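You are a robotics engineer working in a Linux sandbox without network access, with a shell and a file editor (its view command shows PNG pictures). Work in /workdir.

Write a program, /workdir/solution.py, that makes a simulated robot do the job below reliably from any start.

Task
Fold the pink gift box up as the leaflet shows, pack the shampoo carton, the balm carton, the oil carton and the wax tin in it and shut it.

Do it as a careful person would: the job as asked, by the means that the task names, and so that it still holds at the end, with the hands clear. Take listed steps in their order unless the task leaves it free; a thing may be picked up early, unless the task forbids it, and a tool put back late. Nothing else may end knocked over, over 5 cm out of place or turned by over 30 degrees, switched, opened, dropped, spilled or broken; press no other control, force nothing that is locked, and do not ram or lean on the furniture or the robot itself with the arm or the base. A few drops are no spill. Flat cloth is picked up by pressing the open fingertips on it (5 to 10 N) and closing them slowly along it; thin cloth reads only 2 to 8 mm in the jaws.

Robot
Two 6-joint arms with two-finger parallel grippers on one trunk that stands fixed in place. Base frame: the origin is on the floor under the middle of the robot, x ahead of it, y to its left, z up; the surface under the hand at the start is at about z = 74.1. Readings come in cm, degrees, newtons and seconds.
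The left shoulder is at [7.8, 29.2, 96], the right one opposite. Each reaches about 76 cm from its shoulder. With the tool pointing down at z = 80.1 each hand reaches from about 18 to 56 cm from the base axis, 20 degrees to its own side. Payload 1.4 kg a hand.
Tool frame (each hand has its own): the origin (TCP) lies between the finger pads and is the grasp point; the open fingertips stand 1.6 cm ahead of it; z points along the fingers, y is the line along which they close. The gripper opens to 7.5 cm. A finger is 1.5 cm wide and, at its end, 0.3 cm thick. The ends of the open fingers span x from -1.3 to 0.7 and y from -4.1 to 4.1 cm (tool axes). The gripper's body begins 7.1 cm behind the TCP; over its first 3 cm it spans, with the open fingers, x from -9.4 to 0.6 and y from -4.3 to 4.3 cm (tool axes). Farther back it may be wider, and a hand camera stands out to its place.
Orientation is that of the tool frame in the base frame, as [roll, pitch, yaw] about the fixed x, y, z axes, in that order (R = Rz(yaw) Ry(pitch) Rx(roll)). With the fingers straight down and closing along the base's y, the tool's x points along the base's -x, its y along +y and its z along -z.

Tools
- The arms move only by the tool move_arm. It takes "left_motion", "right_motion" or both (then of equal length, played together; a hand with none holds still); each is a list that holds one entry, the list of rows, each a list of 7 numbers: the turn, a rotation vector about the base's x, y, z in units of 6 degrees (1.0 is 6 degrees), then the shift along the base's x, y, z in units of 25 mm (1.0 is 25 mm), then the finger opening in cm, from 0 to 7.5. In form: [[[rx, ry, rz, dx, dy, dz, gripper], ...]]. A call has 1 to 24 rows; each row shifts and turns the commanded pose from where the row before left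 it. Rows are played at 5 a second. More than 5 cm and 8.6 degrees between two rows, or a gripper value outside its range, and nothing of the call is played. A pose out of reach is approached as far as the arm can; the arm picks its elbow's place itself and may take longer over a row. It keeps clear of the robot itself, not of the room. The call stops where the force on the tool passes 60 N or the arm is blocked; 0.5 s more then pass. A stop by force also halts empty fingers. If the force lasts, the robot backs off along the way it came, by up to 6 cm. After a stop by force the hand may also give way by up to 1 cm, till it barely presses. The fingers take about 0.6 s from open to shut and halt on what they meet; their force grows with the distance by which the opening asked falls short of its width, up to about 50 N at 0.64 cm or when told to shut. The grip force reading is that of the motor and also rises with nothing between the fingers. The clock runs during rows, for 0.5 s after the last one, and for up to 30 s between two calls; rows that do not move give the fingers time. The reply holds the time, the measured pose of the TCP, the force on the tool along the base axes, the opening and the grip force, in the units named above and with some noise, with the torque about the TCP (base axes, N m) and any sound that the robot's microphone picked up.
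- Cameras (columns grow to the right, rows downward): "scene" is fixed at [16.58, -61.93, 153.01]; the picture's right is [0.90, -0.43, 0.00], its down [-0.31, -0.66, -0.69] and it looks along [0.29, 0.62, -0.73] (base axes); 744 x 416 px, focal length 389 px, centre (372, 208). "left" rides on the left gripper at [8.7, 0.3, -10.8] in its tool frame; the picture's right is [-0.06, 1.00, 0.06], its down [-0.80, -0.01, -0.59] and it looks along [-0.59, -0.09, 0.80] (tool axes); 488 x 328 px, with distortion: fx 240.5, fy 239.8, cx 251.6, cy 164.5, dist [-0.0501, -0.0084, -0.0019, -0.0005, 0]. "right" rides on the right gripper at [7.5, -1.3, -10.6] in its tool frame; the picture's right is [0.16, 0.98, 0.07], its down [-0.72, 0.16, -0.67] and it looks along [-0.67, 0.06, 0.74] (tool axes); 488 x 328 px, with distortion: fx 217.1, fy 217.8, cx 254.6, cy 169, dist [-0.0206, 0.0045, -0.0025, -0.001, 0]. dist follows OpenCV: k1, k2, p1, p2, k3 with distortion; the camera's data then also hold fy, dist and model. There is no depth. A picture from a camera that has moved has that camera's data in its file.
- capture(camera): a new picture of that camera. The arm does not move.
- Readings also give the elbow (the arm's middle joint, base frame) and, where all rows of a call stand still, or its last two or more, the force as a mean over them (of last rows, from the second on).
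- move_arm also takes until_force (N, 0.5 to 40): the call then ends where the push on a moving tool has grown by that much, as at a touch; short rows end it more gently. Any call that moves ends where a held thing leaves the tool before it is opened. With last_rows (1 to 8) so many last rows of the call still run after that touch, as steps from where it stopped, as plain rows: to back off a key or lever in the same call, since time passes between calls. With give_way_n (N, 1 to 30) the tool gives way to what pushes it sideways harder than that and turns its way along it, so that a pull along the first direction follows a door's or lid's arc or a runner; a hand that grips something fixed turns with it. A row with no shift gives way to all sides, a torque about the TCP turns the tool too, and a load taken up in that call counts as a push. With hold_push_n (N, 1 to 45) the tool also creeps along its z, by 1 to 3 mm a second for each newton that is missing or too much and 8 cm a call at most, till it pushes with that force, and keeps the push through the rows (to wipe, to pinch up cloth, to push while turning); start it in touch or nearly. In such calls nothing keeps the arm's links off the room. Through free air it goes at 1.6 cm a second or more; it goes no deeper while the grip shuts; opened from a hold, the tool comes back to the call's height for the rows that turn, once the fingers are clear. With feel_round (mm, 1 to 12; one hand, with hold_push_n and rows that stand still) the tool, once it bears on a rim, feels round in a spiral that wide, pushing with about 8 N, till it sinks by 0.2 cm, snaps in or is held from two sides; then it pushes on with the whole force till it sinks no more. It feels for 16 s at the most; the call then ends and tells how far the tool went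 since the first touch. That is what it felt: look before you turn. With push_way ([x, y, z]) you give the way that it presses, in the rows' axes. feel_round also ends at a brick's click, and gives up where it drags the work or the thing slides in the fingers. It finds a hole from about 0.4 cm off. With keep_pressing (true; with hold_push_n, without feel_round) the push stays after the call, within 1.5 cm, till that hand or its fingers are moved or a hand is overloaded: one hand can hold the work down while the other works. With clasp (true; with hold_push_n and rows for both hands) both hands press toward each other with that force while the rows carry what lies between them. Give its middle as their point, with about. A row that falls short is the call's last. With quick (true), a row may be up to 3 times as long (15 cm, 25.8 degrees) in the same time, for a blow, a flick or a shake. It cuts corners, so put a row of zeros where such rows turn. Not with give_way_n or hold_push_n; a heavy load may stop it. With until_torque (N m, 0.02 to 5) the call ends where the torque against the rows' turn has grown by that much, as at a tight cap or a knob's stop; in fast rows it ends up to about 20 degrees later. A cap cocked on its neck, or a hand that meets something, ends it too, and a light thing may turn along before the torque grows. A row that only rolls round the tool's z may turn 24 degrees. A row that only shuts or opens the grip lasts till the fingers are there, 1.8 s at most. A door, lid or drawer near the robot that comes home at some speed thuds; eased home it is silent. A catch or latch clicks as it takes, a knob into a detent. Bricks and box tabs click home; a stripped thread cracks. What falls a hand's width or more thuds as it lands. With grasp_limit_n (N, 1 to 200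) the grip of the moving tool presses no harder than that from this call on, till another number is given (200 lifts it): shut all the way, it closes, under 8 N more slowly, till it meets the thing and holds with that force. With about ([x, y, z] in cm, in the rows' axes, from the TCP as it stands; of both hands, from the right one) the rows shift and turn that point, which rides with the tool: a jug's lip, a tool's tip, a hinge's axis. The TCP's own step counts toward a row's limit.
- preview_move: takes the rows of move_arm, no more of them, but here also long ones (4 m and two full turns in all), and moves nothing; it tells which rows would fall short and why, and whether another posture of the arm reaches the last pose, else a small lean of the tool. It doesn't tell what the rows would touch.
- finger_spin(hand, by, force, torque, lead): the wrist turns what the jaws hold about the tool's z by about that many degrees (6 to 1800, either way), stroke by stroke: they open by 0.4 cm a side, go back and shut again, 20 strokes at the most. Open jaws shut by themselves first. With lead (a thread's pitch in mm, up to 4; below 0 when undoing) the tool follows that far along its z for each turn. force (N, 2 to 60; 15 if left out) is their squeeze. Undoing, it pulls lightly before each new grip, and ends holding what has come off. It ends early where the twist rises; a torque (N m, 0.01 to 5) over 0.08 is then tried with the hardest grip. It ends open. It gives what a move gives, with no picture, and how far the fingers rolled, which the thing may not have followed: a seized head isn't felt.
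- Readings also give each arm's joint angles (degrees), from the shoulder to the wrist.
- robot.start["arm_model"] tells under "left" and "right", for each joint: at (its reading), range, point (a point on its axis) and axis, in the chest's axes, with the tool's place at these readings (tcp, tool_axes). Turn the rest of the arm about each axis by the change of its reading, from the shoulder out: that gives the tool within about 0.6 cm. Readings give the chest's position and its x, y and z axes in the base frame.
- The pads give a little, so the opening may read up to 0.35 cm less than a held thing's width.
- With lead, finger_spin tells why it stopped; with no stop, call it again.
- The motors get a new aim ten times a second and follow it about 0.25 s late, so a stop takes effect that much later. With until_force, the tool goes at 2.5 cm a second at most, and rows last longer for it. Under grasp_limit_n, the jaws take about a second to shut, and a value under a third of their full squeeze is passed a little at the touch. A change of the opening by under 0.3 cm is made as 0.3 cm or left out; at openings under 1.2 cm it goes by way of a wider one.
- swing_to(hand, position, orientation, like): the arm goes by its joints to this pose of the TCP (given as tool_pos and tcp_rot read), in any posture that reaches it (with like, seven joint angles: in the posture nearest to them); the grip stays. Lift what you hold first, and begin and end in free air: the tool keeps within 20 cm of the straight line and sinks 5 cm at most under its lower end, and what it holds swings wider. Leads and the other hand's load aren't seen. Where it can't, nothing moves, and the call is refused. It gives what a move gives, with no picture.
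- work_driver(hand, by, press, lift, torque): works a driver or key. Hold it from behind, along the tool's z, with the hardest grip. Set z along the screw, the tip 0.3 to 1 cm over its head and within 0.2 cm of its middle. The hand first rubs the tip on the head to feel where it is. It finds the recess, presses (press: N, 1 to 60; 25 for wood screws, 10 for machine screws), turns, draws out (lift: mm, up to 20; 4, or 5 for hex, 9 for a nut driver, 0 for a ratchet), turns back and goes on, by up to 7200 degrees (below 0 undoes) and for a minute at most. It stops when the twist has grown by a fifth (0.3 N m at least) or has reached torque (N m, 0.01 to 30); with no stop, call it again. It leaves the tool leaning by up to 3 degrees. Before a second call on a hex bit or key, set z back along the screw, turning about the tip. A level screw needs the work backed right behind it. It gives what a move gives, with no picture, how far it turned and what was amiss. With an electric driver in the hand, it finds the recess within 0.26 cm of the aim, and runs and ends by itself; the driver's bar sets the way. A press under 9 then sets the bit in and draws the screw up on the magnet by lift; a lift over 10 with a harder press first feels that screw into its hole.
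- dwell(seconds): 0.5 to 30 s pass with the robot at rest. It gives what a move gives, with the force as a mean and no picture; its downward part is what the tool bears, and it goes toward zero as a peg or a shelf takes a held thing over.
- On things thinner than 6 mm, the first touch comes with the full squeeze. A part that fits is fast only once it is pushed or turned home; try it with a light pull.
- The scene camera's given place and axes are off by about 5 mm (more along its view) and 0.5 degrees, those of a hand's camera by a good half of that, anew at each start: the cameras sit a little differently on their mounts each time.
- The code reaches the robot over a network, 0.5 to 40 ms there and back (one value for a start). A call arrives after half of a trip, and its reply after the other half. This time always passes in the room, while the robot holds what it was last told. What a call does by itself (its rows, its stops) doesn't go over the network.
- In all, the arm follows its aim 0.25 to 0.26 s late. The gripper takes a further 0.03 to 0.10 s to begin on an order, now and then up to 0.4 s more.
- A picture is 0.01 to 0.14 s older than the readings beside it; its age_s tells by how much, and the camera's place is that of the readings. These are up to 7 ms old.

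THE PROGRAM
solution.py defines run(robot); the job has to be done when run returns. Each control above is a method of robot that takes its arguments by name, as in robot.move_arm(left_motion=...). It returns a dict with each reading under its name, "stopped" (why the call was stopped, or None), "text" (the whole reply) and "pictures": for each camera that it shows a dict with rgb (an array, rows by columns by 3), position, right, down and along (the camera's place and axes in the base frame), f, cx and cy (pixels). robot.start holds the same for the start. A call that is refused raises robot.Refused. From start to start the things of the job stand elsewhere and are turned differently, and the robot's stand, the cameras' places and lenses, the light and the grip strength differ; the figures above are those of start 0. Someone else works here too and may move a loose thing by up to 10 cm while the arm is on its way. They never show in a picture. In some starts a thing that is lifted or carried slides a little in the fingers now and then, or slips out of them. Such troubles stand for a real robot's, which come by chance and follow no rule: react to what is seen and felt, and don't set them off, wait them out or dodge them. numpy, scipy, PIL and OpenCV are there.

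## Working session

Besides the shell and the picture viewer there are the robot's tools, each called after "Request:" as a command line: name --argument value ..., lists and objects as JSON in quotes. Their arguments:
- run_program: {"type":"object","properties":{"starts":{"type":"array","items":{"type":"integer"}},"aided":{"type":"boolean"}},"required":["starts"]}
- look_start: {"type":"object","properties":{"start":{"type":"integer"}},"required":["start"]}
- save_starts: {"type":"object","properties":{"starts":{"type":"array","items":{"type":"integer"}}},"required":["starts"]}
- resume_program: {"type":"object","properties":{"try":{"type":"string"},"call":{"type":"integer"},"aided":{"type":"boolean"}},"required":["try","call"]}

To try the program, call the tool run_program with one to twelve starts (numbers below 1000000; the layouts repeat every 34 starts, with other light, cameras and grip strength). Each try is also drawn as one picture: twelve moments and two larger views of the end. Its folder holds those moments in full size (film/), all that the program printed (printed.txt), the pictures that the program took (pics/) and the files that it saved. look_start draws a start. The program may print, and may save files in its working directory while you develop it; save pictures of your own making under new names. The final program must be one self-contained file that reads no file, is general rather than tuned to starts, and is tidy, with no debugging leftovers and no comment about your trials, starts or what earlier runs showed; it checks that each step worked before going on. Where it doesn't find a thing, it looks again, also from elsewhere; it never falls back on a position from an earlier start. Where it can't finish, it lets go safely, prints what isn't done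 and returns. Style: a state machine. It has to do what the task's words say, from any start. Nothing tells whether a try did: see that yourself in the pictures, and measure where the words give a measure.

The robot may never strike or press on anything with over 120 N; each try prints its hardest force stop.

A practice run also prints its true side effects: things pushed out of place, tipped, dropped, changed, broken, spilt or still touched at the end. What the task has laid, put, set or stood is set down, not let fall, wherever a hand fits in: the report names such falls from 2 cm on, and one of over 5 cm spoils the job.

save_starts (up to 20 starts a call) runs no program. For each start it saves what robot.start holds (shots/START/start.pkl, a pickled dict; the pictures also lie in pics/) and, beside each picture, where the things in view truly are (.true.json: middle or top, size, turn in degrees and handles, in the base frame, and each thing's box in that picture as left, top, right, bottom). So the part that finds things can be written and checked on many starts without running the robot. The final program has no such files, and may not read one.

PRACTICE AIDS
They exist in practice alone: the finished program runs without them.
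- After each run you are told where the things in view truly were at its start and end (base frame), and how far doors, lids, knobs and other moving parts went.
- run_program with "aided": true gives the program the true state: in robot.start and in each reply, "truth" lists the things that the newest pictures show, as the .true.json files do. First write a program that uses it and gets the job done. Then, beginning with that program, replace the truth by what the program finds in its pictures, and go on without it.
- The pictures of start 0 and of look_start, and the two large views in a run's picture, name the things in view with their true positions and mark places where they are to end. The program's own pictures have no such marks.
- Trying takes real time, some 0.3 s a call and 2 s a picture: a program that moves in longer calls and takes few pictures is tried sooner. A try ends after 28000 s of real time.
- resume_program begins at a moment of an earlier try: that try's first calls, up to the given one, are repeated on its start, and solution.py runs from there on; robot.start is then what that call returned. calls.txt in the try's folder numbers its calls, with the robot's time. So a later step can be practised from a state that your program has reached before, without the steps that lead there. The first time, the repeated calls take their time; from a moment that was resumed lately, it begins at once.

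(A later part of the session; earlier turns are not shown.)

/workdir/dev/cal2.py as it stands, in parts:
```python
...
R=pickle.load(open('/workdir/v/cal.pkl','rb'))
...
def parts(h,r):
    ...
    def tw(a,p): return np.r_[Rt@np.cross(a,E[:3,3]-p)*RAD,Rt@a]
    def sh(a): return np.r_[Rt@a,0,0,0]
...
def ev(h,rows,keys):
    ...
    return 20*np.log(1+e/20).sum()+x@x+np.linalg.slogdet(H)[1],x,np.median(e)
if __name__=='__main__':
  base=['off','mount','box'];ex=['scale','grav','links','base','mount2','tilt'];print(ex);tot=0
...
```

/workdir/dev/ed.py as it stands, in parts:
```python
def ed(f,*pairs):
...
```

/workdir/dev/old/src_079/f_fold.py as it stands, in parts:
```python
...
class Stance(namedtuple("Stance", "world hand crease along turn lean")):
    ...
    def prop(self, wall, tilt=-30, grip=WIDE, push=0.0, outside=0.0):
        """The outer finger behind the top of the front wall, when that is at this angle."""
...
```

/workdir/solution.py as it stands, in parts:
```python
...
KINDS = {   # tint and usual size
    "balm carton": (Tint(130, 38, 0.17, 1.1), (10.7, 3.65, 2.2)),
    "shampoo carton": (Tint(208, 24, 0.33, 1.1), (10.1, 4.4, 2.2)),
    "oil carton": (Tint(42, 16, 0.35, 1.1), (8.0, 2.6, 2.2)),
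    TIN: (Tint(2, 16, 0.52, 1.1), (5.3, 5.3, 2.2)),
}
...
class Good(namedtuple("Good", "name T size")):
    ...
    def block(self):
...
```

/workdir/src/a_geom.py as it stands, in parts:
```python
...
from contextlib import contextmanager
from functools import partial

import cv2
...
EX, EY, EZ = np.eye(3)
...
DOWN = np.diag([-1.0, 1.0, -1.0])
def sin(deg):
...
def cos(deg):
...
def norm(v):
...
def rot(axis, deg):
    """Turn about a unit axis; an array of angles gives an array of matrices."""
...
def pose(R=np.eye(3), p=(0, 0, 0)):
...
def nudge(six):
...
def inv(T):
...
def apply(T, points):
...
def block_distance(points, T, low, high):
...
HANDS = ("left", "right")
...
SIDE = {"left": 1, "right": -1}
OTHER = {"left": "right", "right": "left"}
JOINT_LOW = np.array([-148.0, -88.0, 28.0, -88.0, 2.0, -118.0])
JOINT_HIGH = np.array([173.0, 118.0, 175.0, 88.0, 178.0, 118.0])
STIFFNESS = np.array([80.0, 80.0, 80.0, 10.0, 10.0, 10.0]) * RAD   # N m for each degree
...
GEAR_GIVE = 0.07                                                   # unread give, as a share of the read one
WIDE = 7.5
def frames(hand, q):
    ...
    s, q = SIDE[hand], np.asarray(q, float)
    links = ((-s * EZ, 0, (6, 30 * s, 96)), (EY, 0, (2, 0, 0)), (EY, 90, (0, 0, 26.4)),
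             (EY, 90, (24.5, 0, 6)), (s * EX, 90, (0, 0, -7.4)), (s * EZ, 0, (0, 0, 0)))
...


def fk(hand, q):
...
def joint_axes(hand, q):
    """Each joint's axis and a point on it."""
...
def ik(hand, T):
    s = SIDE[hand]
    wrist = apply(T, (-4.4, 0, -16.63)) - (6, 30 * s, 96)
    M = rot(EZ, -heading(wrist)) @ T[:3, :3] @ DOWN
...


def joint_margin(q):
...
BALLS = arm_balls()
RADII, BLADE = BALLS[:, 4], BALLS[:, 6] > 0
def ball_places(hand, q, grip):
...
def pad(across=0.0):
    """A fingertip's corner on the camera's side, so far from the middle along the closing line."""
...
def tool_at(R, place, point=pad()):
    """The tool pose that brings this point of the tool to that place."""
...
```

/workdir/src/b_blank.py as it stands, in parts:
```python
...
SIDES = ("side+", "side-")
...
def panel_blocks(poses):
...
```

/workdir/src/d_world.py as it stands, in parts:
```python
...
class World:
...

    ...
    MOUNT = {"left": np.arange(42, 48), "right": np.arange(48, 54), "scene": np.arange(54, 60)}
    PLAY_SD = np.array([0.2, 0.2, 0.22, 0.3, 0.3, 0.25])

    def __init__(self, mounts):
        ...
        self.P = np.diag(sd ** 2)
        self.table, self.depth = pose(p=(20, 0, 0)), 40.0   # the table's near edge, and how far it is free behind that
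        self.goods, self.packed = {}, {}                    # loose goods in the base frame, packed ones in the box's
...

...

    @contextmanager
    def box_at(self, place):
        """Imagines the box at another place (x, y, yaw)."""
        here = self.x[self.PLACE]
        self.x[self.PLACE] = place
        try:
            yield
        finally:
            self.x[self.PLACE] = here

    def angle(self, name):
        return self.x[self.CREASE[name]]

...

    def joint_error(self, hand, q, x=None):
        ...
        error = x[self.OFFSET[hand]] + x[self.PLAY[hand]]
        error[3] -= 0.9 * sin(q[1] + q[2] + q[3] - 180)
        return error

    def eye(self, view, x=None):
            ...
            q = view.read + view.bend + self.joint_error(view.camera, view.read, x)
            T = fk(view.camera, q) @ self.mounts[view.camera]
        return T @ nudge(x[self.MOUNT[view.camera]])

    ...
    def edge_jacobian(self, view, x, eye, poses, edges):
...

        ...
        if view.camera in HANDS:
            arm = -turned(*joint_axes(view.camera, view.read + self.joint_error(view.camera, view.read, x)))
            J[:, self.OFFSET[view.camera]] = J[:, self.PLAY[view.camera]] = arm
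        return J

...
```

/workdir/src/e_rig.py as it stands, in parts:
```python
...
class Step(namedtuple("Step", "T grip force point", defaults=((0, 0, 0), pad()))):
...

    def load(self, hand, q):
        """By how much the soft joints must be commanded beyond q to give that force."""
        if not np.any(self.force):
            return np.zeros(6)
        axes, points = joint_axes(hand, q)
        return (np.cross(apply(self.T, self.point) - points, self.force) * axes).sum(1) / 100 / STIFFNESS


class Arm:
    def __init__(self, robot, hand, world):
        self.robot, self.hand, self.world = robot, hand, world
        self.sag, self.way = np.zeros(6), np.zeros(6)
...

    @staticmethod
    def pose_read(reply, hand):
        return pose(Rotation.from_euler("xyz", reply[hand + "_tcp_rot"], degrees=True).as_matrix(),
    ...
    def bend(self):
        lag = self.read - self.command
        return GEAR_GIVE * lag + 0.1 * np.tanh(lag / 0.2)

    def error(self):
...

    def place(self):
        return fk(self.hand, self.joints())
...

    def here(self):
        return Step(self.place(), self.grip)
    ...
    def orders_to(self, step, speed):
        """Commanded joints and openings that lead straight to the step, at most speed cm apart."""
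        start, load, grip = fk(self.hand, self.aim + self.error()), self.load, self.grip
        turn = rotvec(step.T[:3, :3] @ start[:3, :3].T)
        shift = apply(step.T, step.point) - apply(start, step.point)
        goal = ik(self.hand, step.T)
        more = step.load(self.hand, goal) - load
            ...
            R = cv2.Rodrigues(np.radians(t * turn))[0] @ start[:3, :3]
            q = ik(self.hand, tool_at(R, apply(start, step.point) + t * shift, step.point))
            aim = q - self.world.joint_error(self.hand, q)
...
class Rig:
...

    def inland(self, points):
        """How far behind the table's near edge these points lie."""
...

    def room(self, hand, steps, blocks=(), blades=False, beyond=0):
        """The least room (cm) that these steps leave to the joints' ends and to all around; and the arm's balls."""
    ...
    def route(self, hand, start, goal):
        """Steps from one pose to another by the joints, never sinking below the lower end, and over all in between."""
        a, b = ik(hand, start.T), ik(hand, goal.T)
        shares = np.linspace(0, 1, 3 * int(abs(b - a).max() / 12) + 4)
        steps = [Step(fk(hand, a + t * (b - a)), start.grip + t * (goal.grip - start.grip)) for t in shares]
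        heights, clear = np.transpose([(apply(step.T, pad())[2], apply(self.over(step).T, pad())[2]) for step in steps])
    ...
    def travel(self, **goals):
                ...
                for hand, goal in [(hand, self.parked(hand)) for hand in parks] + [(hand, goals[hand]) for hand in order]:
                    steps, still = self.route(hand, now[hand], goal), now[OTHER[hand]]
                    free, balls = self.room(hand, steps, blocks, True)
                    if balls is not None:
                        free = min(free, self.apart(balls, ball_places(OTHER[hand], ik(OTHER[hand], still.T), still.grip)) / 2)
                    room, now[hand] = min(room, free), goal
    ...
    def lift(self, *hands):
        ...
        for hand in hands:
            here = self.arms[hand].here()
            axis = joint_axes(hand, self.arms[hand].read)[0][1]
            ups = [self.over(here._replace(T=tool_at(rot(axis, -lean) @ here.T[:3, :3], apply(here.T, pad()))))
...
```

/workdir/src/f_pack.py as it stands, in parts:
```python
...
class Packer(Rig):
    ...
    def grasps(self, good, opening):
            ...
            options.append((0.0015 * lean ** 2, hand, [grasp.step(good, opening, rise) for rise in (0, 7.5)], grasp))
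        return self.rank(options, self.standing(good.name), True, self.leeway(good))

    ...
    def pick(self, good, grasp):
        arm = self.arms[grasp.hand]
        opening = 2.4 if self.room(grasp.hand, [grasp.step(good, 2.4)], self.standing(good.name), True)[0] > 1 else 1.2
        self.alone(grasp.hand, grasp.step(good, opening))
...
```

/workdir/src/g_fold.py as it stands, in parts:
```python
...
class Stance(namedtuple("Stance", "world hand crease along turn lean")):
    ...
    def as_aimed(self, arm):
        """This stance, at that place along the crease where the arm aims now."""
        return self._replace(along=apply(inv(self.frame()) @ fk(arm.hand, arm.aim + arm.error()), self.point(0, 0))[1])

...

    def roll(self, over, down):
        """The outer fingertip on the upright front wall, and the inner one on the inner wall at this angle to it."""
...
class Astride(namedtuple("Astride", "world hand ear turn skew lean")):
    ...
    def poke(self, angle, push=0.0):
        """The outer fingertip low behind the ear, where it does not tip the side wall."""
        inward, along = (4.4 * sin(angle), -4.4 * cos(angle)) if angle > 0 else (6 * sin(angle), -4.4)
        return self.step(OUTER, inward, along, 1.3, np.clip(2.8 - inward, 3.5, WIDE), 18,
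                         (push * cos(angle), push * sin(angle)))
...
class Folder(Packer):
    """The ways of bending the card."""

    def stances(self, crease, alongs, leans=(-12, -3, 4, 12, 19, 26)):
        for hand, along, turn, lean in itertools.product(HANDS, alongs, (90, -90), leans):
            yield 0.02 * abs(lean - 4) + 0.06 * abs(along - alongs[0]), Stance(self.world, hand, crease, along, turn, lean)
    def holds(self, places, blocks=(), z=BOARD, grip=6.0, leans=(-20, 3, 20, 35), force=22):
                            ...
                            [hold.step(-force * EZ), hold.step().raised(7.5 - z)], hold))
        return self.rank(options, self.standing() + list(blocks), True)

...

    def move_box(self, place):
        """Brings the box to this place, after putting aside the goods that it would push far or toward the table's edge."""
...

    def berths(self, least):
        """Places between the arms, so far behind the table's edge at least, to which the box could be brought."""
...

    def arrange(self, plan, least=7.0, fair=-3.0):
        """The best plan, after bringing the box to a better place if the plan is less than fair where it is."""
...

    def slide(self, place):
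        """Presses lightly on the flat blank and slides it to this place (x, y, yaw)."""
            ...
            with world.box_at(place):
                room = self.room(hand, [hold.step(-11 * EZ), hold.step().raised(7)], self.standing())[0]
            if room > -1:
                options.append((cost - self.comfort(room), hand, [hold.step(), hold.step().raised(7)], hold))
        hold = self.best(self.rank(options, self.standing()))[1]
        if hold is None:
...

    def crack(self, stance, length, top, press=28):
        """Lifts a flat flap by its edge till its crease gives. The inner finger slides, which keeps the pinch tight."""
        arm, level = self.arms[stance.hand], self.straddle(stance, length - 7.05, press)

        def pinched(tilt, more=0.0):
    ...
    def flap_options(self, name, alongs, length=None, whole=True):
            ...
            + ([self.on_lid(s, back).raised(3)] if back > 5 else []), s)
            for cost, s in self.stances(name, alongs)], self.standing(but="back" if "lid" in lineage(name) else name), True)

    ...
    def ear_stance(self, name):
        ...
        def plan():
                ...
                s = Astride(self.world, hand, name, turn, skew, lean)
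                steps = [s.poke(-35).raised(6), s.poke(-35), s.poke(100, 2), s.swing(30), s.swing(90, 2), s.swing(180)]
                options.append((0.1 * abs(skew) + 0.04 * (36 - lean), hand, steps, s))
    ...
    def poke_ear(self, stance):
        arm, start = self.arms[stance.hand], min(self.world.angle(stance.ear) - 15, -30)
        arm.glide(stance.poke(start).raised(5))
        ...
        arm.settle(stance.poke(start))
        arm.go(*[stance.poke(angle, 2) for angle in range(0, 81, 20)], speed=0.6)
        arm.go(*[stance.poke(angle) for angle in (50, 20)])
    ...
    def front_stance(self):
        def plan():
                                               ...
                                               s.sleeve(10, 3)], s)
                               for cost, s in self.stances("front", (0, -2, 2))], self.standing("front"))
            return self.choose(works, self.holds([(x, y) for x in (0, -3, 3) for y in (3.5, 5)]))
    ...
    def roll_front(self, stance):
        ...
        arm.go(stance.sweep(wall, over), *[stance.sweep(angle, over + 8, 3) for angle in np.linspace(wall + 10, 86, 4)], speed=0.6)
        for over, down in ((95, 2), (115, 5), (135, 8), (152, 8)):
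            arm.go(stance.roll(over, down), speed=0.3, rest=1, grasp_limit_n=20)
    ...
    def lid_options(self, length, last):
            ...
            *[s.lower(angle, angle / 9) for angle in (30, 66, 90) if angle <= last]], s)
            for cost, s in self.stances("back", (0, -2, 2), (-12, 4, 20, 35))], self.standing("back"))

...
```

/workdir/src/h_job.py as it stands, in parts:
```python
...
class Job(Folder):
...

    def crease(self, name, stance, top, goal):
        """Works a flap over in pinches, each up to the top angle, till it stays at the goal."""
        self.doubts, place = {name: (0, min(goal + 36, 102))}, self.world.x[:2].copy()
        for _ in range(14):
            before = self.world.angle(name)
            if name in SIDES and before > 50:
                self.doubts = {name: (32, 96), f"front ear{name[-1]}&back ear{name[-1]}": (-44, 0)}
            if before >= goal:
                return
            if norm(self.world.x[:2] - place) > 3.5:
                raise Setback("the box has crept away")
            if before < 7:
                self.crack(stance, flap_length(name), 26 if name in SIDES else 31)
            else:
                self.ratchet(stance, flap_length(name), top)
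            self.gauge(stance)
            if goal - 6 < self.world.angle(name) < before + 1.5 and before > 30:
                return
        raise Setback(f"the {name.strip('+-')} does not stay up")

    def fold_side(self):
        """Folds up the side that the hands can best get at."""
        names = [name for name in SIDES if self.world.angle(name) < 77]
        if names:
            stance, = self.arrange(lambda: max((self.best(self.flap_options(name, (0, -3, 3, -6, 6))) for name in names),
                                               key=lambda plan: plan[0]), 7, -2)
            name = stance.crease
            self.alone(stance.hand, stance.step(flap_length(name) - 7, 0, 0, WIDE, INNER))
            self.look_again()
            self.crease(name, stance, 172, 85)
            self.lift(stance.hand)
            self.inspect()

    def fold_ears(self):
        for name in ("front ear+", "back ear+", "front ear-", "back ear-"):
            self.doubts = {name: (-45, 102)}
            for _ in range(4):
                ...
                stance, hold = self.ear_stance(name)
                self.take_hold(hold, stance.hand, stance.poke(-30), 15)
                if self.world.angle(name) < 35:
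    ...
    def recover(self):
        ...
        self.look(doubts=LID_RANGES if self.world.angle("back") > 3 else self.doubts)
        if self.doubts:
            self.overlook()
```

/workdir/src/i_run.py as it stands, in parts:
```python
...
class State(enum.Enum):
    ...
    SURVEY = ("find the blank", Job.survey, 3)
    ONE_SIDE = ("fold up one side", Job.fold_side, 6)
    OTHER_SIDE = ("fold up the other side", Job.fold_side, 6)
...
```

```bash
cd /workdir && cat > dev/cal3.py <<'E'
s=open('/workdir/dev/cal2.py').read().split("if __name__")[0]
s=s.replace("      mount2=","      bs=np.array([1.0*sh(a) for a in (EX,EY,EZ)]).T,bt=np.array([0.4*tw(a,pt[0]) for a in (EX,EY)]).T,\n      mount2=")
exec(s)
base=['off','mount','box','bs'];ex=['bt','scale','grav','links','mount2','tilt'];print(ex);tot=0;XS=[];SD=np.array([1,1.3,1.8,2.8,2.2,2.5])
for run,rr in R.items():
    for h,rows in rr.items():
        if len(rows)<8: continue
        c,x,e=ev(h,rows,base);off=x[:6]*SD
        for r in rows: r['off']=off
        c,x,e=ev(h,rows,base);off=off+x[:6]*SD;bs=x[16:19]
        d=np.array([c-ev(h,rows,base+[k])[0] for k in ex]);tot+=d
        c,x2,_=ev(h,rows,base+['bt','grav','links'])
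        XS.append(np.r_[off,bs,x2[19:21]*.4,x2[21:27]*.8,x2[27:]*.4])
        q=ik(h,pose(DOWN,(40,12*SIDE[h],78)))
        print(run[9:],h[0],len(rows),'e%.1f'%e,d.round().astype(int),XS[-1][:9].round(1),(fk(h,q+off)-fk(h,q))[:3,3].round(1))
XS=np.array(XS);print(tot);print(np.mean(XS,0));print(np.std(XS,0));u,sv,vt=np.linalg.svd(XS[:,:9],full_matrices=False);print((vt*(sv/np.sqrt(len(XS)))[:,None])[:7])
E
python3 dev/cal3.py
```

```text
['bt', 'scale', 'grav', 'links', 'mount2', 'tilt']
0 l 44 e3.8 [ 6  3  6  8 -9 -9] [ 0.5 -0.2  0.   4.9  0.  -0.9  2.2  0.2 -0.5] [-2.   0.6  0.5]
0 r 20 e3.3 [ 3 -8 -3 -3 -9 -5] [ 0.2  0.1 -0.1  0.4  1.9 -1.8  0.1  0.2  0. ] [ 0.1 -0.5 -0. ]
1 r 19 e2.0 [ -1  -9  -3   2 -10  -6] [-0.6  0.5  0.1  0.5 -0.1  4.6  0.3 -0.1  0.7] [-0.2 -0.1 -0.3]
6 l 16 e3.3 [  0 -11  -4  -4 -10   1] [ 0.3  0.6 -0.2  1.6  0.9  1.9  0.8  0.1  0.2] [-0.6  0.2 -0.2]
6 r 11 e2.5 [ 0 -7 -2  0 -4 -1] [ 0.1  0.3 -0.5 -3.1  0.4 -2.6 -1.3 -0.   0. ] [ 1.4  0.4 -0.2]
9 l 9 e2.2 [-1 -5 -2 -2 -7 -4] [ 0.   0.5 -0.   3.   1.1 -0.7  1.1 -0.1  0.2] [-1.1  0.9 -0.1]
9 r 25 e4.0 [16 -3  5 -1 -9 -3] [-0.3  0.   0.4  0.4  0.4  1.   0.3  0.1  0.4] [-0.2 -0.4 -0.2]
10 l 32 e2.6 [ 12  -7  -5   1 -10 -11] [-0.6  0.1  0.2 -1.2 -1.2 -2.4 -0.5 -0.1  0. ] [ 0.4  0.1 -0.2]
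10 r 32 e3.1 [  1  -4  -4   1 -10  -7] [ 0.3 -0.1  0.5 -1.8  1.7  0.8 -0.4  0.2  0.2] [ 0.5  0.  -0.2]
16 l 29 e5.3 [36 12 21  1 -9  3] [-0.4  0.   0.3 -1.3 -0.4  1.  -0.2  0.   0.1] [ 0.4 -0.1 -0.2]
16 r 33 e2.5 [ 0 -7 -5  5 -7 -7] [-0.8 -0.2  0.1 -0.1 -1.7  3.5 -0.1 -0.3 -0. ] [0.1 0.2 0.1]
19 l 13 e3.1 [ 2 -9 -4 -3 -7 -2] [-0.5 -0.4  1.2 -2.1  0.1 -2.9 -0.6 -0.4  0.2] [ 0.4  0.4 -0.3]
19 r 28 e5.9 [53 12 11 11 -9  7] [-0.4 -0.   1.1  1.4 -0.8 -2.9  1.2  0.2  0.3] [-1.1 -0.8 -0.2]
22 l 34 e5.8 [ 8 55  1 89 -5 -7] [ 0.3 -0.  -0.3  7.2  0.8  5.3  2.5  0.7 -0.6] [-2.5  0.8  0.7]
22 r 13 e2.1 [ 4 -5 -4  0 -2  2] [-0.4 -0.   0.2 -1.5  0.5  4.5 -0.7  0.  -0. ] [ 0.7  0.2 -0.2]
4 l 24 e4.2 [17 -7  1  2 -8 -4] [ 0.2 -0.   0.9  1.6  0.9  0.3  1.2  0.   0. ] [-1.1  0.7 -0.2]
4 r 34 e3.4 [  5  -4  -1   0  -7 -11] [-0.9 -0.2  0.2  1.  -1.1 -0.4  0.4  0.2 -0.1] [-0.3 -0.5  0.1]
8 l 29 e3.9 [  9 -10  -1   0  -8  -8] [-0.6  0.2  0.2  0.6 -0.9 -2.3  0.4 -0.1  0.1] [-0.4  0.5 -0.1]
8 r 31 e4.0 [ 8 11 -1 21 -9 -8] [-0.4  0.1  0.1  3.7  0.1  1.8  1.4  0.2 -0. ] [-1.3 -0.8  0.2]
11 l 27 e3.1 [  5  -7   2   0 -10  -8] [-0.3  0.1  0.2 -2.  -0.4  1.8 -0.6  0.1  0.3] [ 0.6 -0.4 -0.2]
11 r 22 e2.5 [ -1  -9  -4  -1 -10  -7] [-0.2  0.1 -0.   1.4 -0.1  3.2  0.7 -0.4  0.1] [-0.5 -0.1  0.1]
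12 l 21 e2.4 [-1 -7 -3  3 -7 -8] [-0.   0.4 -0.2 -0.8 -0.3 -1.2 -0.2  0.1  0.1] [ 0.3 -0.1 -0.3]
12 r 26 e4.4 [16 -1 -4  2 -5 -2] [-0.2 -0.2  1.2  0.8 -0.2  0.3  0.9 -0.   0.6] [-0.9 -0.5 -0.1]
[ 195.78  -26.52   -0.73  133.42 -182.81 -106.61]
[-0.2   0.07  0.24  0.64  0.08  0.51  0.39  0.04  0.1   0.01 -0.47  0.    0.39 -0.08  0.02  0.29 -0.   -0.16 -0.19  0.09]
[0.38 0.25 0.46 2.36 0.88 2.46 0.93 0.24 0.27 0.23 0.29 0.   0.3  0.27 0.17 0.34 0.   0.19 0.17 0.18]
[[-0.03 -0.03  0.04 -2.1  -0.17 -1.93 -0.81 -0.11  0.06]
 [-0.11  0.01 -0.07 -1.25 -0.06  1.6  -0.55 -0.06  0.08]
 [-0.31 -0.06  0.12  0.04 -0.85  0.01  0.07 -0.06  0.03]
 [ 0.15  0.05 -0.48  0.08 -0.15 -0.01 -0.2   0.01 -0.19]
 [-0.14  0.23 -0.09  0.01  0.03 -0.01  0.01 -0.02  0.15]
 [-0.18 -0.06 -0.    0.04  0.06 -0.01 -0.09  0.04 -0.08]
 [-0.01 -0.02  0.    0.02  0.02 -0.   -0.03 -0.19 -0.  ]]
```

```bash
cd /workdir && cat > dev/cal3.py <<'E'
s=open('/workdir/dev/cal2.py').read().split("if __name__")[0]
s=s.replace("      mount2=","""      bs=np.array([1.0*sh(a) for a in (EX,0.3*EY,0.3*EZ)]).T,bs2=np.array([0.25*sh(a) for a in (EX,EY,EZ)]).T,bt=np.array([0.4*tw(a,pt[0]) for a in (EX,EY)]).T,
      o2=J*[.4,.3,.45,2.5,1,2.5],o3=J*0.4,wt=np.array([k*tw(a,F[6][:3,3]) for k,a in zip((2.5,1,2.5),ax[3:])]).T,
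      tt=np.array([2.5*tw(a,F[6][:3,3]) for a in F[6][:3,:3].T]).T,\n      mount2=""")
exec(s)
ms=[['o2','bs'],['o3','wt'],['o3','tt'],['o2','wt'],['o3','wt','bs2'],['o2','wt','bs']];print(ms);tot=0
for run,rr in R.items():
    for h,rows in rr.items():
        if len(rows)<8: continue
        c=[ev(h,rows,['mount','box','bt']+m) for m in ms];d=np.array([c[0][0]-k[0] for k in c]);tot+=d
        if abs(d).max()>12: print(run[9:],h[0],len(rows),d.round().astype(int),np.round([k[2] for k in c],1),(c[-1][1][12:21]*[.4,.3,.45,2.5,1,2.5,2.5,1,2.5]).round(1))
print(tot)
E
python3 dev/cal3.py
```

```text
[['o2', 'bs'], ['o3', 'wt'], ['o3', 'tt'], ['o2', 'wt'], ['o3', 'wt', 'bs2'], ['o2', 'wt', 'bs']]
0 l 44 [   0 -417 -609 -386 -164   -5] [ 3.4 11.6 12.1 11.6  4.1  3.3] [ 0.4  0.4 -0.   5.1  0.2  0.3 -0.3 -0.2 -1.3]
1 r 19 [  0  -6 -19  -7  -2  -3] [2.5 2.9 2.7 2.9 2.7 2. ] [-0.3  0.1  0.1  1.   0.2  2.4 -0.2 -0.5  2.3]
6 l 16 [  0 -16 -51 -19 -13  -4] [3.2 4.  4.8 3.7 3.5 3.2] [ 0.2  0.2  0.   2.2  0.6  0.9 -0.5  0.1  0.9]
6 r 11 [  0 -12 -73 -14 -10  -3] [2.2 3.3 8.3 3.5 2.8 2.3] [ 0.1  0.1 -0.2 -2.6  0.3 -1.6 -0.6 -0.  -1. ]
9 l 9 [  0  -7 -70  -3  -6  -1] [1.9 2.5 5.8 2.4 2.5 1.6] [-0.1  0.1  0.   2.3  0.7 -0.2  0.9  0.6 -0.8]
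9 r 25 [  0  -8  -8 -13   0  -3] [2.8 3.8 3.4 4.  3.1 3.3] [-0.2  0.4  0.2  1.1  0.   0.5 -0.6 -0.   0.6]
10 l 32 [  0  -7 -27  -4  -8  -6] [2.1 2.5 2.5 2.2 2.2 2.1] [-0.4  0.5  0.1 -1.  -1.4 -1.  -0.2  0.1 -1.3]
10 r 32 [  0 -10 -35  -7 -10  -6] [3.  3.1 3.2 3.1 3.1 3.1] [ 0.3  0.1  0.2 -1.4  1.3  0.2 -0.2  0.2  0.7]
16 l 29 [  0   3 -19   4   1  -2] [3.6 3.5 3.7 3.6 3.5 3.5] [-0.2  0.3  0.2 -0.7 -1.1  0.5 -0.7 -0.1  0.8]
16 r 33 [  0  -7 -20  -3  -7  -4] [2.8 2.7 2.8 2.8 2.6 2.5] [-0.6  0.2  0.   0.4 -1.5  3.  -0.5 -0.1  0.5]
19 l 13 [  0  -3 -19  -5  -3  -4] [3.6 3.2 3.9 3.2 3.2 3.5] [-0.2  0.1  0.3 -1.4 -0.4 -1.2 -0.4  0.1 -1.4]
19 r 28 [   0 -114 -163 -104  -39   -3] [3.1 8.6 9.1 8.8 3.7 3. ] [-0.3  0.4  0.4  2.4 -1.6 -1.4 -0.3  0.4 -1.4]
22 l 34 [   0 -390 -708 -268 -251   -2] [ 6.5 23.8 30.2 17.4  8.4  6.8] [ 0.1  0.3  0.1  7.2  1.7  4.3 -0.3 -0.8  0.9]
22 r 13 [  0 -11 -36  -8 -11  -5] [1.8 2.1 2.8 2.  1.9 1.7] [-0.3  0.1  0.  -1.4 -0.1  4.2 -0.2 -0.   0.5]
4 l 24 [  0 -45 -72 -45 -27  -5] [2.5 4.4 4.3 4.4 3.2 2.4] [ 0.1  0.3  0.5  2.4  0.1  1.  -0.4  0.3 -0.6]
4 r 34 [  0 -24 -31 -26  -5   1] [3.3 4.1 3.6 4.  3.3 2.9] [-0.3  0.4 -0.1  1.8 -0.4 -0.1 -0.8 -0.6 -0. ]
8 l 29 [  0  -8 -18 -11  -5  -4] [3.  3.1 3.3 3.  3.2 3. ] [-0.3  0.3  0.1  1.1 -1.  -1.  -0.4 -0.3 -1. ]
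8 r 31 [   0 -154 -274 -145  -73    1] [3.2 9.4 8.4 7.5 3.9 3. ] [-0.1  0.4 -0.2  4.6  0.7  1.3 -0.8 -0.5  0.7]
11 l 27 [  0 -13 -63 -15  -6  -4] [2.7 3.4 4.4 3.4 2.9 2.5] [-0.2  0.2 -0.  -1.3 -0.8  0.8 -0.5  0.2  1. ]
11 r 22 [  0 -14 -28 -13 -10  -3] [2.6 3.1 2.5 3.4 3.  2.6] [-0.2  0.1 -0.1  1.9 -0.1  1.7 -0.5 -0.2  1.5]
12 r 26 [  0 -37 -58 -40 -15  -1] [3.7 4.7 5.6 4.6 3.6 3.7] [-0.1  0.5  0.3  2.3 -0.2  1.  -0.8 -0.  -0.6]
[    0.   -1292.54 -2410.59 -1132.43  -662.69   -73.87]
```

```bash
cd /workdir && cat > dev/cal4.py <<'E'
s=open('/workdir/dev/cal2.py').read().split("if __name__")[0]
s=s.replace("      mount2=","""      bs=np.array([sh(a) for a in (1.2*EX,0.4*EY,0.4*EZ)]).T,bt=np.array([0.25*tw(a,pt[0]) for a in (EX,EY)]).T,
      o2=J*[.4,.3,.45,2.5,1,2.5],Gq=J,Gg=J*g/[1,40,25,8,8,8],Gt=np.array([tw(a,pt[0]) for a in (EX*SIDE[h],EY)]).T,Gl=np.array([sh(F[1][:3,2]),sh(F[2][:3,0]),sh(F[3][:3,2])]).T,Gb=J*r['bend'],Gm=np.eye(6),Gs=J*(q-[30,40,90,50,90,0])*0.01,\n      mount2=""")
exec(s)
from scipy.linalg import block_diag
D=[]
for run,rr in R.items():
    for h,rows in rr.items():
        if len(rows)<8: continue
        c,x,e=ev(h,rows,['o2','mount','box','bs']);off=x[:6]*[.4,.3,.45,2.5,1,2.5]
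        for r in rows: r['off']=off
        ps=[parts(h,r) for r in rows];Ws=[np.linalg.inv(np.linalg.cholesky(C)) for _,_,C in ps]
        X={k:np.vstack([w@X[k] for w,(_,X,_) in zip(Ws,ps)]) for k in ps[0][1]}
        D.append((run,h,X,np.concatenate([w@y for w,(y,_,_) in zip(Ws,ps)])+X['Gq']@off))
def glob_(loc,G):
    A=block_diag(*[np.hstack([X[k] for k in loc]) for _,_,X,_ in D]);n=A.shape[1]
    if G: A=np.hstack([A,np.vstack([np.hstack([X[k] for k in G]) for _,_,X,_ in D])])
    b=np.concatenate([d[3] for d in D]);w=np.ones(len(b))
    for _ in range(4):
        H=A.T@(A*w[:,None])+np.eye(A.shape[1]);x=np.linalg.solve(H,A.T@(w*b));e=((b-A@x)**2).reshape(-1,6).sum(1);w=np.repeat(1/(1+e/20),6)
    return 20*np.log(1+e/20).sum()+x@x+np.linalg.slogdet(H)[1],x[:n].reshape(len(D),-1),x[n:],np.median(e)
loc=['o2','bs','mount','box']
for l,G in [(loc,[]),(loc,['Gq']),(loc,['Gq','Gt']),(loc,['Gq','Gg']),(loc,['Gq','Gt','Gg']),(loc,['Gq','Gt','Gl']),(loc,['Gq','Gt','Gb']),(loc,['Gq','Gt','Gm']),(loc,['Gq','Gt','Gs']),(loc+['bt'],['Gq','Gt'])]:
    c,x,g,e=glob_(l,G);print(len(l),G,round(c),round(e,2),g)
c,x,g,e=glob_(loc,['Gq','Gt'])
sg=np.array([SIDE[d[1]] for d in D]);O=x[:,:6]*[.4,.3,.45,2.5,1,2.5]+g[:6];B=x[:,6:9]*[1.2,.4,.4];B[:,1]*=sg
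A=np.c_[O[:,3:],np.ones(len(O))];K=np.linalg.lstsq(A,B,rcond=None)[0];print(K.T,(B-A@K).std(0),O.std(0))
E
python3 dev/cal4.py
```

```text
4 [] 4110 3.61 []
4 ['Gq'] 4118 3.63 [-0.21  0.01  0.26  0.53  0.07  0.39]
4 ['Gq', 'Gt'] 3890 3.22 [-0.16  0.89 -0.02  0.62 -0.14  0.48 -0.09 -0.83]
4 ['Gq', 'Gg'] 4019 3.42 [-0.2  -1.21  0.28  0.7   0.06  0.38  0.    0.8   0.21 -0.    0.09 -0.  ]
4 ['Gq', 'Gt', 'Gg'] 3781 3.06 [-0.13  0.22 -0.05  0.76 -0.21  0.47 -0.19 -0.98  0.    0.55  0.24 -0.01  0.75 -0.  ]
4 ['Gq', 'Gt', 'Gl'] 3794 3.08 [-0.11  0.82 -0.08  0.58 -0.16  0.49 -0.01 -0.68 -0.16 -0.25  0.02]
4 ['Gq', 'Gt', 'Gb'] 3823 3.05 [-0.17  0.78  0.04  0.62 -0.14  0.47 -0.06 -0.78 -0.13 -0.79 -0.61 -0.58 -0.49 -0.84]
4 ['Gq', 'Gt', 'Gm'] 3911 3.2 [-0.16  0.88 -0.02  0.62 -0.15  0.47 -0.09 -0.83  0.01 -0.03  0.06  0.17 -0.14  0.04]
4 ['Gq', 'Gt', 'Gs'] 3709 2.83 [-0.15  0.63  0.2   0.73 -0.26  0.47 -0.1  -0.9  -0.44  0.14 -0.57 -0.35 -0.96 -0.02]
5 ['Gq', 'Gt'] 3863 2.96 [-0.16  0.82 -0.    0.62 -0.17  0.48 -0.03 -0.8 ]
[[ 0.39 -0.05 -0.03  0.01]
 [ 0.02 -0.12  0.05 -0.01]
 [-0.06  0.01  0.   -0.  ]] [0.15 0.11 0.17] [0.24 0.1  0.22 2.35 0.85 2.39]
```

```bash
cd /workdir && cat > /tmp/e1.py <<'E'
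exec(open('dev/ed.py').read())
ed('src/a_geom.py',
'''OTHER = {"left": "right", "right": "left"}
''','''OTHER = {"left": "right", "right": "left"}
SHOULDER = {hand: np.array([6, 30 * SIDE[hand], 96]) for hand in HANDS}
''',
'(-s * EZ, 0, (6, 30 * s, 96))','(-s * EZ, 0, SHOULDER[hand])',
' - (6, 30 * s, 96)',' - SHOULDER[hand]',
'from functools import partial\n','')
ed('src/d_world.py',
('    PLAY_SD = ','        self.table, self.depth = pose(p=(20'),
'''    BASE = {"left": np.arange(60, 66), "right": np.arange(66, 72)}
    PLAY_SD = np.array([0.2, 0.2, 0.22, 0.3, 0.3, 0.25])

    def __init__(self, mounts):
        self.mounts = mounts
        self.x, sd, ties = np.zeros(72), np.full(72, 0.1), np.eye(72)
        self.x[2] = 74.0
        sd[self.BOX] = 2, 2, 0.9, 4
        sd[self.MOUNT["scene"]] = 0.5, 0.5, 0.9, 0.5, 0.5, 0.5
        for hand in HANDS:
            offset, base = self.OFFSET[hand], self.BASE[hand]
            sd[offset], sd[base] = (0.45, 0.4, 0.5, 3.2, 1.4, 2.8), (0.3, 0.35, 0.35, 0.25, 0.3, 0.1)
            sd[self.PLAY[hand]] = self.PLAY_SD
            sd[self.MOUNT[hand]] = 0.25, 0.25, 0.4, 0.3, 0.3, 0.3
            self.x[offset[1]], self.x[base[4]] = 0.85, -0.85   # the shoulder's axis leans back
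            ties[base[0], offset[3]] = 0.39                    # the fingertips read about right whatever the wrist's error
        self.P = ties @ np.diag(sd ** 2) @ ties.T
''',
'''        error[3] -= 0.9 * sin(q[1] + q[2] + q[3] - 180)
        return error
''','''        error[3:5] -= 0.9 * sin(q[1] + q[2] + q[3] - 180), 0.55 * sin(q[4] - 90)
        return error

    def base(self, hand, x=None):
        """The small move that takes an arm from its nominal mount to its true one."""
        x = self.x if x is None else x
        T = nudge(x[self.BASE[hand]])
        T[:3, 3] += SHOULDER[hand] - T[:3, :3] @ SHOULDER[hand]
        return T
''',
'T = fk(view.camera, q) @ self.mounts','T = self.base(view.camera, x) @ fk(view.camera, q) @ self.mounts',
('            arm = -turned(*joint_axes','        return J'),
'''            hand = view.camera
            axes, points = joint_axes(hand, view.read + self.joint_error(hand, view.read, x))
            J[:, self.OFFSET[hand]] = J[:, self.PLAY[hand]] = -turned(axes, apply(self.base(hand, x), points))
            J[:, self.BASE[hand]] = -np.hstack([grad, turned(np.eye(3), SHOULDER[hand])])
''',
'''    def angle(self, name):''','''    @contextmanager
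    def without(self, names):
        """Imagines these loose goods gone."""
        goods, self.goods = self.goods, {name: good for name, good in self.goods.items() if name not in names}
        try:
            yield
        finally:
            self.goods = goods

    def angle(self, name):''')
ed('src/e_rig.py',
('    def load(self, hand, q):','\n\nclass Arm'),
'''    def load(self, hand, q):
        """By how much the soft joints must be commanded beyond q to give that force, short of their counting as blocked."""
        if not np.any(self.force):
            return np.zeros(6)
        (axes, points), T = joint_axes(hand, q), fk(hand, q)
        load = (np.cross(apply(T, self.point) - points, self.force) * axes).sum(1) / 100 / STIFFNESS
        return load * min(17.5 / norm((fk(hand, q + load) - T)[:3, 3]), 1)
''',
'''        lag = self.read - self.command
        return GEAR_GIVE * lag + 0.1 * np.tanh(lag / 0.2)
''','''        return GEAR_GIVE * (self.read - self.command)
''',
('    def place(self):','    def here(self):'),
'''    def tool(self, q):
        return self.world.base(self.hand) @ fk(self.hand, q)

    def postures(self, *poses):
        back = inv(self.world.base(self.hand))
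        return np.array([ik(self.hand, back @ T) for T in poses])

    def cover(self, q, grip):
        return apply(self.world.base(self.hand), ball_places(self.hand, q, grip))

    def place(self):
        return self.tool(self.joints())

    def aimed(self):
        return self.tool(self.aim + self.error())

    def balls(self):
        return self.cover(self.joints(), self.width)

''',
'start, load, grip = fk(self.hand, self.aim + self.error()), self.load','start, load, grip = self.aimed(), self.load',
'goal = ik(self.hand, step.T)','goal, = self.postures(step.T)',
'q = ik(self.hand, tool_at(R, apply(start','q, = self.postures(tool_at(R, apply(start',
('    def room(self, hand, steps','    @staticmethod\n    def apart'),
'''    def room(self, hand, steps, blocks=(), handled=(), beyond=0):
        """The least room (cm) that these steps leave to the joints' ends and to all around; and the arm's balls.

        The fingers may touch the handled blocks, and the arm may go so far beyond the border of the leaflet's space.
        """
        arm = self.arms[hand]
        q = arm.postures(*[step.T for step in steps])
        room = joint_margin(q - arm.error()).min() / 3
        if room < -3:
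            return room, None
        loads = np.array([step.load(hand, posture) for step, posture in zip(steps, q)])
        grips, pressing = np.array([step.grip for step in steps]), abs(loads).max(1) > 3
        balls, sprung = arm.cover(q, grips), arm.cover(q + loads, grips)
        swept, height = np.concatenate([balls, sprung[pressing]]), balls[..., 2] - self.world.x[2]
        gaps = [room, joint_margin(q + loads - arm.error()) / 3, (21 - norm(sprung - balls)[:, 1]) / 2,
                (q[:, 2] - JOINT_LOW[2] - 12 * pressing) / 3,
                (swept[..., 0] - RADII - np.interp(swept[..., 2], (90, 100), (16, 14)))[:, BALLS[:, 0] == 6],
                (height - RADII)[:, ~BLADE], self.off_leaflet(balls) + beyond - RADII]
        gaps += [self.inland(apply(step.T, step.point)) - 1 for step in steps if step.force[2] < -10]
        gaps += [block_distance(balls, *block) - RADII + 1 for block in blocks]
        gaps += [(block_distance(balls, *block) - RADII)[:, ~BLADE] + 1 for block in handled]
        return min(np.min(gap) for gap in gaps), swept

''',
'''    def inland(self, points):''','''    def loose(self):
        """Blocks for the loose goods, with a margin around them."""
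        return [good._replace(size=good.size + (2, 2, 0)).block() for good in self.world.goods.values()]

    def inland(self, points):''',
'a, b = ik(hand, start.T), ik(hand, goal.T)','arm = self.arms[hand]\n        a, b = arm.postures(start.T, goal.T)',
'Step(fk(hand, a + t * (b - a))','Step(arm.tool(a + t * (b - a))',
'''                    steps, still = self.route(hand, now[hand], goal), now[OTHER[hand]]
                    free, balls = self.room(hand, steps, blocks, True)
''','''                    steps, still, mate = self.route(hand, now[hand], goal), now[OTHER[hand]], self.arms[OTHER[hand]]
                    free, balls = self.room(hand, steps, blocks)
''',
'ball_places(OTHER[hand], ik(OTHER[hand], still.T), still.grip)','mate.cover(mate.postures(still.T)[0], still.grip)',
('            here = self.arms[hand].here()\n            axis',None),
'''            arm = self.arms[hand]
            here, axis = arm.here(), joint_axes(hand, arm.read)[0][1]
            ups = [self.over(here._replace(T=tool_at(rot(axis, -lean) @ here.T[:3, :3], apply(here.T, pad()))))
                   for lean in (0, 10, 20, 35, -15)]
            arm.glide(max(ups, key=lambda up: min(joint_margin(arm.postures(up.T)[0] - arm.error()), 2)), speed=2.0)
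''')
import re
for f in ('f_pack','g_fold','h_job'):
    s=open(f'src/{f}.py').read()
    s=s.replace(', True, self.leeway',', (), self.leeway').replace('self.standing(good.name), True)','self.standing(good.name))')
    s=s.replace('list(blocks), True)','list(blocks))').replace('else name), True)','else name))')
    s=s.replace('self.rank(options, self.standing())','self.rank(options, self.loose(), self.standing())')
    s=s.replace('], self.standing())[0]','], (), self.standing())[0]')
    s=s.replace('], self.standing("front"))','], self.loose(), self.standing("front"))').replace('], self.standing("back"))','], self.loose(), self.standing("back"))')
    s=s.replace('fk(arm.hand, arm.aim + arm.error())','arm.aimed()')
    open(f'src/{f}.py','w').write(s)
ed('src/g_fold.py',
'''    def roll(self, over, down):''','''    def prop(self, wall):
        """The outer fingertip behind the front wall at this angle, with the inner one high over the inner wall."""
        return self.step(*behind(3.5, wall), -42, 5.5)

    def roll(self, over, down):''',
'''        for over, down in ((95, 2),''','''        arm.follow([stance.prop(angle) for angle in range(50, 92)], 3, 8)
        for over, down in ((95, 2),''',
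'''        inward, along = (4.4 * sin(angle), -4.4 * cos(angle)) if angle > 0 else (6 * sin(angle), -4.4)
''','''        inward, along = 4.4 * sin(angle), -4.4 * cos(angle)
''',
's.poke(-35).raised(6), s.poke(-35)','s.poke(-45).raised(6), s.poke(-45)',
'min(self.world.angle(stance.ear) - 15, -30)','min(self.world.angle(stance.ear) - 24, -42)',
'for angle in range(0, 81, 20)]','for angle in np.linspace(start + 20, 80, 6)]',
('    def move_box(self, place):','    def berths'),
'''    def put_aside(self, good, track):
        """Moves a good out of the box's track, if a hand can take it; tells whether it did."""
        ease, grasp = self.best(self.grasps(good, 1.6))
        if ease > -6:
            self.pick(good, grasp)
            self.set_down(self.arms[grasp.hand], [block for poses in track[1::2] for block in panel_blocks(poses)])
        return ease > -6

    def move_box(self, place):
        """Brings the box to this place, after putting aside the goods that it would push far or toward the table's edge."""
        track = self.track(place)
        met = list(self.pushed(track))
        for good, end in met:
            if self.inland(end) < 7 or norm(end - good.place()) > 7:
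                self.put_aside(good, track)
        (self.drag if self.handles() else self.slide)(place)
        if met:
            self.seek_goods([good.name for good, _ in met])

    def clear_for(self, plan, enough):
        """Puts aside a good that hinders the plan, if that would be good enough with none about; tells whether it did."""
        world = self.world
        with world.without(KINDS):
            free = plan()[0]
        for name, good in list(world.goods.items()) if free > enough else ():
            with world.without(set(KINDS) - {name}):
                hinders = plan()[0] < free - 1.5
            if hinders and self.put_aside(good, []):
                self.seek_goods([name])
                return True
        return False

''',
('    def arrange(self, plan','    def slide'),
'''    def better_berth(self, plan, best, least, fair):
        """A place for the box at which the plan beats this score, or None."""
        berth = None
        for place in self.berths(least):
            toll, met = self.toll(place), [good.name for good, _ in self.pushed(self.track(place))]
            if toll < -best:
                with self.world.box_at(place), self.world.without(met):
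                    best, berth = max((best, berth), (plan()[0] - toll, place), key=lambda pair: pair[0])
            if berth is not None and best > fair + 0.5:
                break
        return berth

    def arrange(self, plan, least=7.0, fair=-3.0):
        """The best plan, after moving goods or the box if the plan is less than fair as they stand."""
        for moves_left in range(5, -1, -1):
            found, brink = plan(), 5 * max(least - 1.5 - self.inland(self.world.x[:3]), 0)
            if found[0] - brink >= fair or not moves_left:
                break
            if not self.clear_for(plan, max(fair + brink - 2, found[0] + 1.5)):
                berth = self.better_berth(plan, found[0] - brink + 1, least, fair)
                if berth is None:
                    break
                self.move_box(berth)
        if found[1] is None:
            raise Setback("the hands have no room for the next step")
        return found[1:]

''',
'''    def crack(self, stance, length, top, press=28):''','''    def crack(self, stance, length, top):''',
'''        arm, level = self.arms[stance.hand], self.straddle(stance, length - 7.05, press)
''','''        arm, press = self.arms[stance.hand], min(28 + 4 * self.slips, 40)
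        level = self.straddle(stance, length - 7.05, press)
''',
'''    """The ways of bending the card."""
''','''    """The ways of bending the card."""

    slips = 0   # how often a flat flap's edge has slipped off the finger
''')
ed('src/h_job.py',
('    def crease(self, name','    def fold_ears'),
'''    def crease(self, name, stance, top, goal):
        """Works a flap over in pinches, each up to the top angle, till it stays at the goal."""
        self.doubts, place = {name: (0, min(goal + 36, 102))}, self.world.x[:2].copy()
        for _ in range(14):
            before = self.world.angle(name)
            if name in SIDES and before > 50:
                self.doubts = {name: (32, 96), f"front ear{name[-1]}&back ear{name[-1]}": (-52, 0)}
            if before >= goal:
                return
            if norm(self.world.x[:2] - place) > 3.5:
                raise Setback("the box has crept away")
            if before < 7:
                self.crack(stance, flap_length(name), 26 if name in SIDES else 31)
            else:
                self.ratchet(stance, flap_length(name), top)
            self.gauge(stance)
            self.slips += self.world.angle(name) < 4
            if goal - 6 < self.world.angle(name) < before + 1.5 and before > 30:
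                return
        raise Setback(f"the {name.strip('+-')} does not stay up")

    def fold_sides(self):
        """Folds up the sides, first the one that the hands can best get at."""
        while names := [name for name in SIDES if self.world.angle(name) < 74]:
            stance, = self.arrange(lambda: max((self.best(self.flap_options(name, (0, -3, 3, -6, 6))) for name in names),
                                               key=lambda plan: plan[0]), 7, -2)
            self.alone(stance.hand, stance.step(flap_length(stance.crease) - 7, 0, 0, WIDE, INNER))
            self.look_again()
            self.crease(stance.crease, stance, 172, 83)
            self.lift(stance.hand)

''',
'self.doubts = {name: (-45, 102)}','self.doubts = {name: (-60, 102)}',
'stance.poke(-30), 15)','stance.poke(-42), 15)',
'''                self.gauge(stance)
                self.lift(stance.hand)
            stance, hold = self.front_stance()''','''                self.gauge(stance)
                self.slips += world.angle("front") + self.front_roll() < 4
                self.lift(stance.hand)
            stance, hold = self.front_stance()''',
'''        if self.doubts:
            self.overlook()
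''','''        if self.doubts:
            self.overlook()
        self.seek_goods(list(self.world.goods))
''')
ed('src/i_run.py',('    ONE_SIDE','    EARS'),'    SIDES = ("fold up the sides", Job.fold_sides, 10)\n')
E
python3 /tmp/e1.py && grep -n "True" src/[efgh]_*.py | cut -c1-160; grep -n "ik(\|fk(\|ball_places(" src/[efgh]_*.py | cut -c1-170; cat mk.py; cat dev/xl.py
```

```text
src/e_rig.py:36:        return pose(Rotation.from_euler("xyz", reply[hand + "_tcp_rot"], degrees=True).as_matrix(),
src/g_fold.py:263:                return True
src/g_fold.py:434:    def flap_options(self, name, alongs, length=None, whole=True):
src/e_rig.py:19:        (axes, points), T = joint_axes(hand, q), fk(hand, q)
src/e_rig.py:21:        return load * min(17.5 / norm((fk(hand, q + load) - T)[:3, 3]), 1)
src/e_rig.py:40:        self.read = ik(self.hand, self.pose_read(reply, self.hand))
src/e_rig.py:55:        return self.world.base(self.hand) @ fk(self.hand, q)
src/e_rig.py:59:        return np.array([ik(self.hand, back @ T) for T in poses])
src/e_rig.py:62:        return apply(self.world.base(self.hand), ball_places(self.hand, q, grip))
src/e_rig.py:105:            (before, after), grip = fk(self.hand, [self.command, orders[0][0]]), orders[0][1]
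src/e_rig.py:212:            view.read = arm.read = ik(camera, view.T @ inv(self.world.mounts[camera]))
#!/usr/bin/env python3
import sys,glob,zlib,base64,py_compile,pickle
s="".join(open(f).read() for f in sorted(glob.glob('/workdir/src/[a-z]_*.py')))
if len(sys.argv)>1:
    s+=open('/workdir/dev/hook.py').read()+open('/workdir/dev/xl.py').read();ck=None
    if len(sys.argv)>2:
        d=glob.glob('/workdir/runs/%s*'%sys.argv[2]);d=min(d,key=len)
        ck=pickle.load(open(d+'/looks.pkl','rb'))[int(sys.argv[3])]['ck'] if sys.argv[3].isdigit() else open(d+'/ck_%s.pkl'%sys.argv[3],'rb').read()
        print(d.split('/')[-1],'call',pickle.loads(ck)['calls']);ck=base64.b64encode(zlib.compress(ck))
    s+="CK = %r\nSTART = %r\n"%(ck,sys.argv[4] if len(sys.argv)>4 else "SURVEY")+open('/workdir/dev/%s.py'%sys.argv[1]).read()
open('/workdir/solution.py','w').write(s);py_compile.compile('/workdir/solution.py',doraise=True)
import os
if os.environ.get('U'): s=s.replace('Dev.until = None\n','Dev.until = %r\n'%os.environ['U']);open('/workdir/solution.py','w').write(s)
exec(compile(s,'solution.py','exec'),{'__name__':'x'})
_attempt = attempt
class Halt(Exception): pass
Dev.until = None; Dev.fails = 0; Dev.maxfails = 99; Dev.ck = True
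def attempt(job, step):
    t = time.process_time(); P("==", step.__name__)
    try: step(job); ok = True
    except (Setback, job.robot.Refused) as e: P("SETBACK", str(e)[:200], traceback.extract_tb(e.__traceback__)[-1].name, [f.name for f in traceback.extract_tb(e.__traceback__)[1:4]]); ok = False
    if ok and Dev.ck and step.__name__ != "recover": checkpoint(job, step.__name__)
    P("   cpu %.0f" % (time.process_time() - t))
    Dev.fails += not ok
    if Dev.fails > Dev.maxfails or (ok and step.__name__ == Dev.until): raise Halt
    return ok
def trace(cls, *names):
    for n in names:
        def f(self, *a, _f=getattr(cls, n), _n=n, **k):
            P(" ", _n, *[short(x) if isinstance(x, (Stance, Astride, Hold)) else x.name if isinstance(x, Good) else x.hand if isinstance(x, Arm) else np.round(x, 1) if isinstance(x, (float, np.ndarray)) else x for x in a]); return _f(self, *a, **k)
        setattr(cls, n, f)
trace(Folder, "drag", "slide", "crack", "ratchet", "poke_ear", "turn_ear", "scoop_front", "roll_front", "seat_front", "curl_front", "press_tabs", "raise_lid", "press", "bear_down")
trace(Packer, "pick", "stow", "draw_near", "set_down"); trace(Job, "tuck_flap")
```

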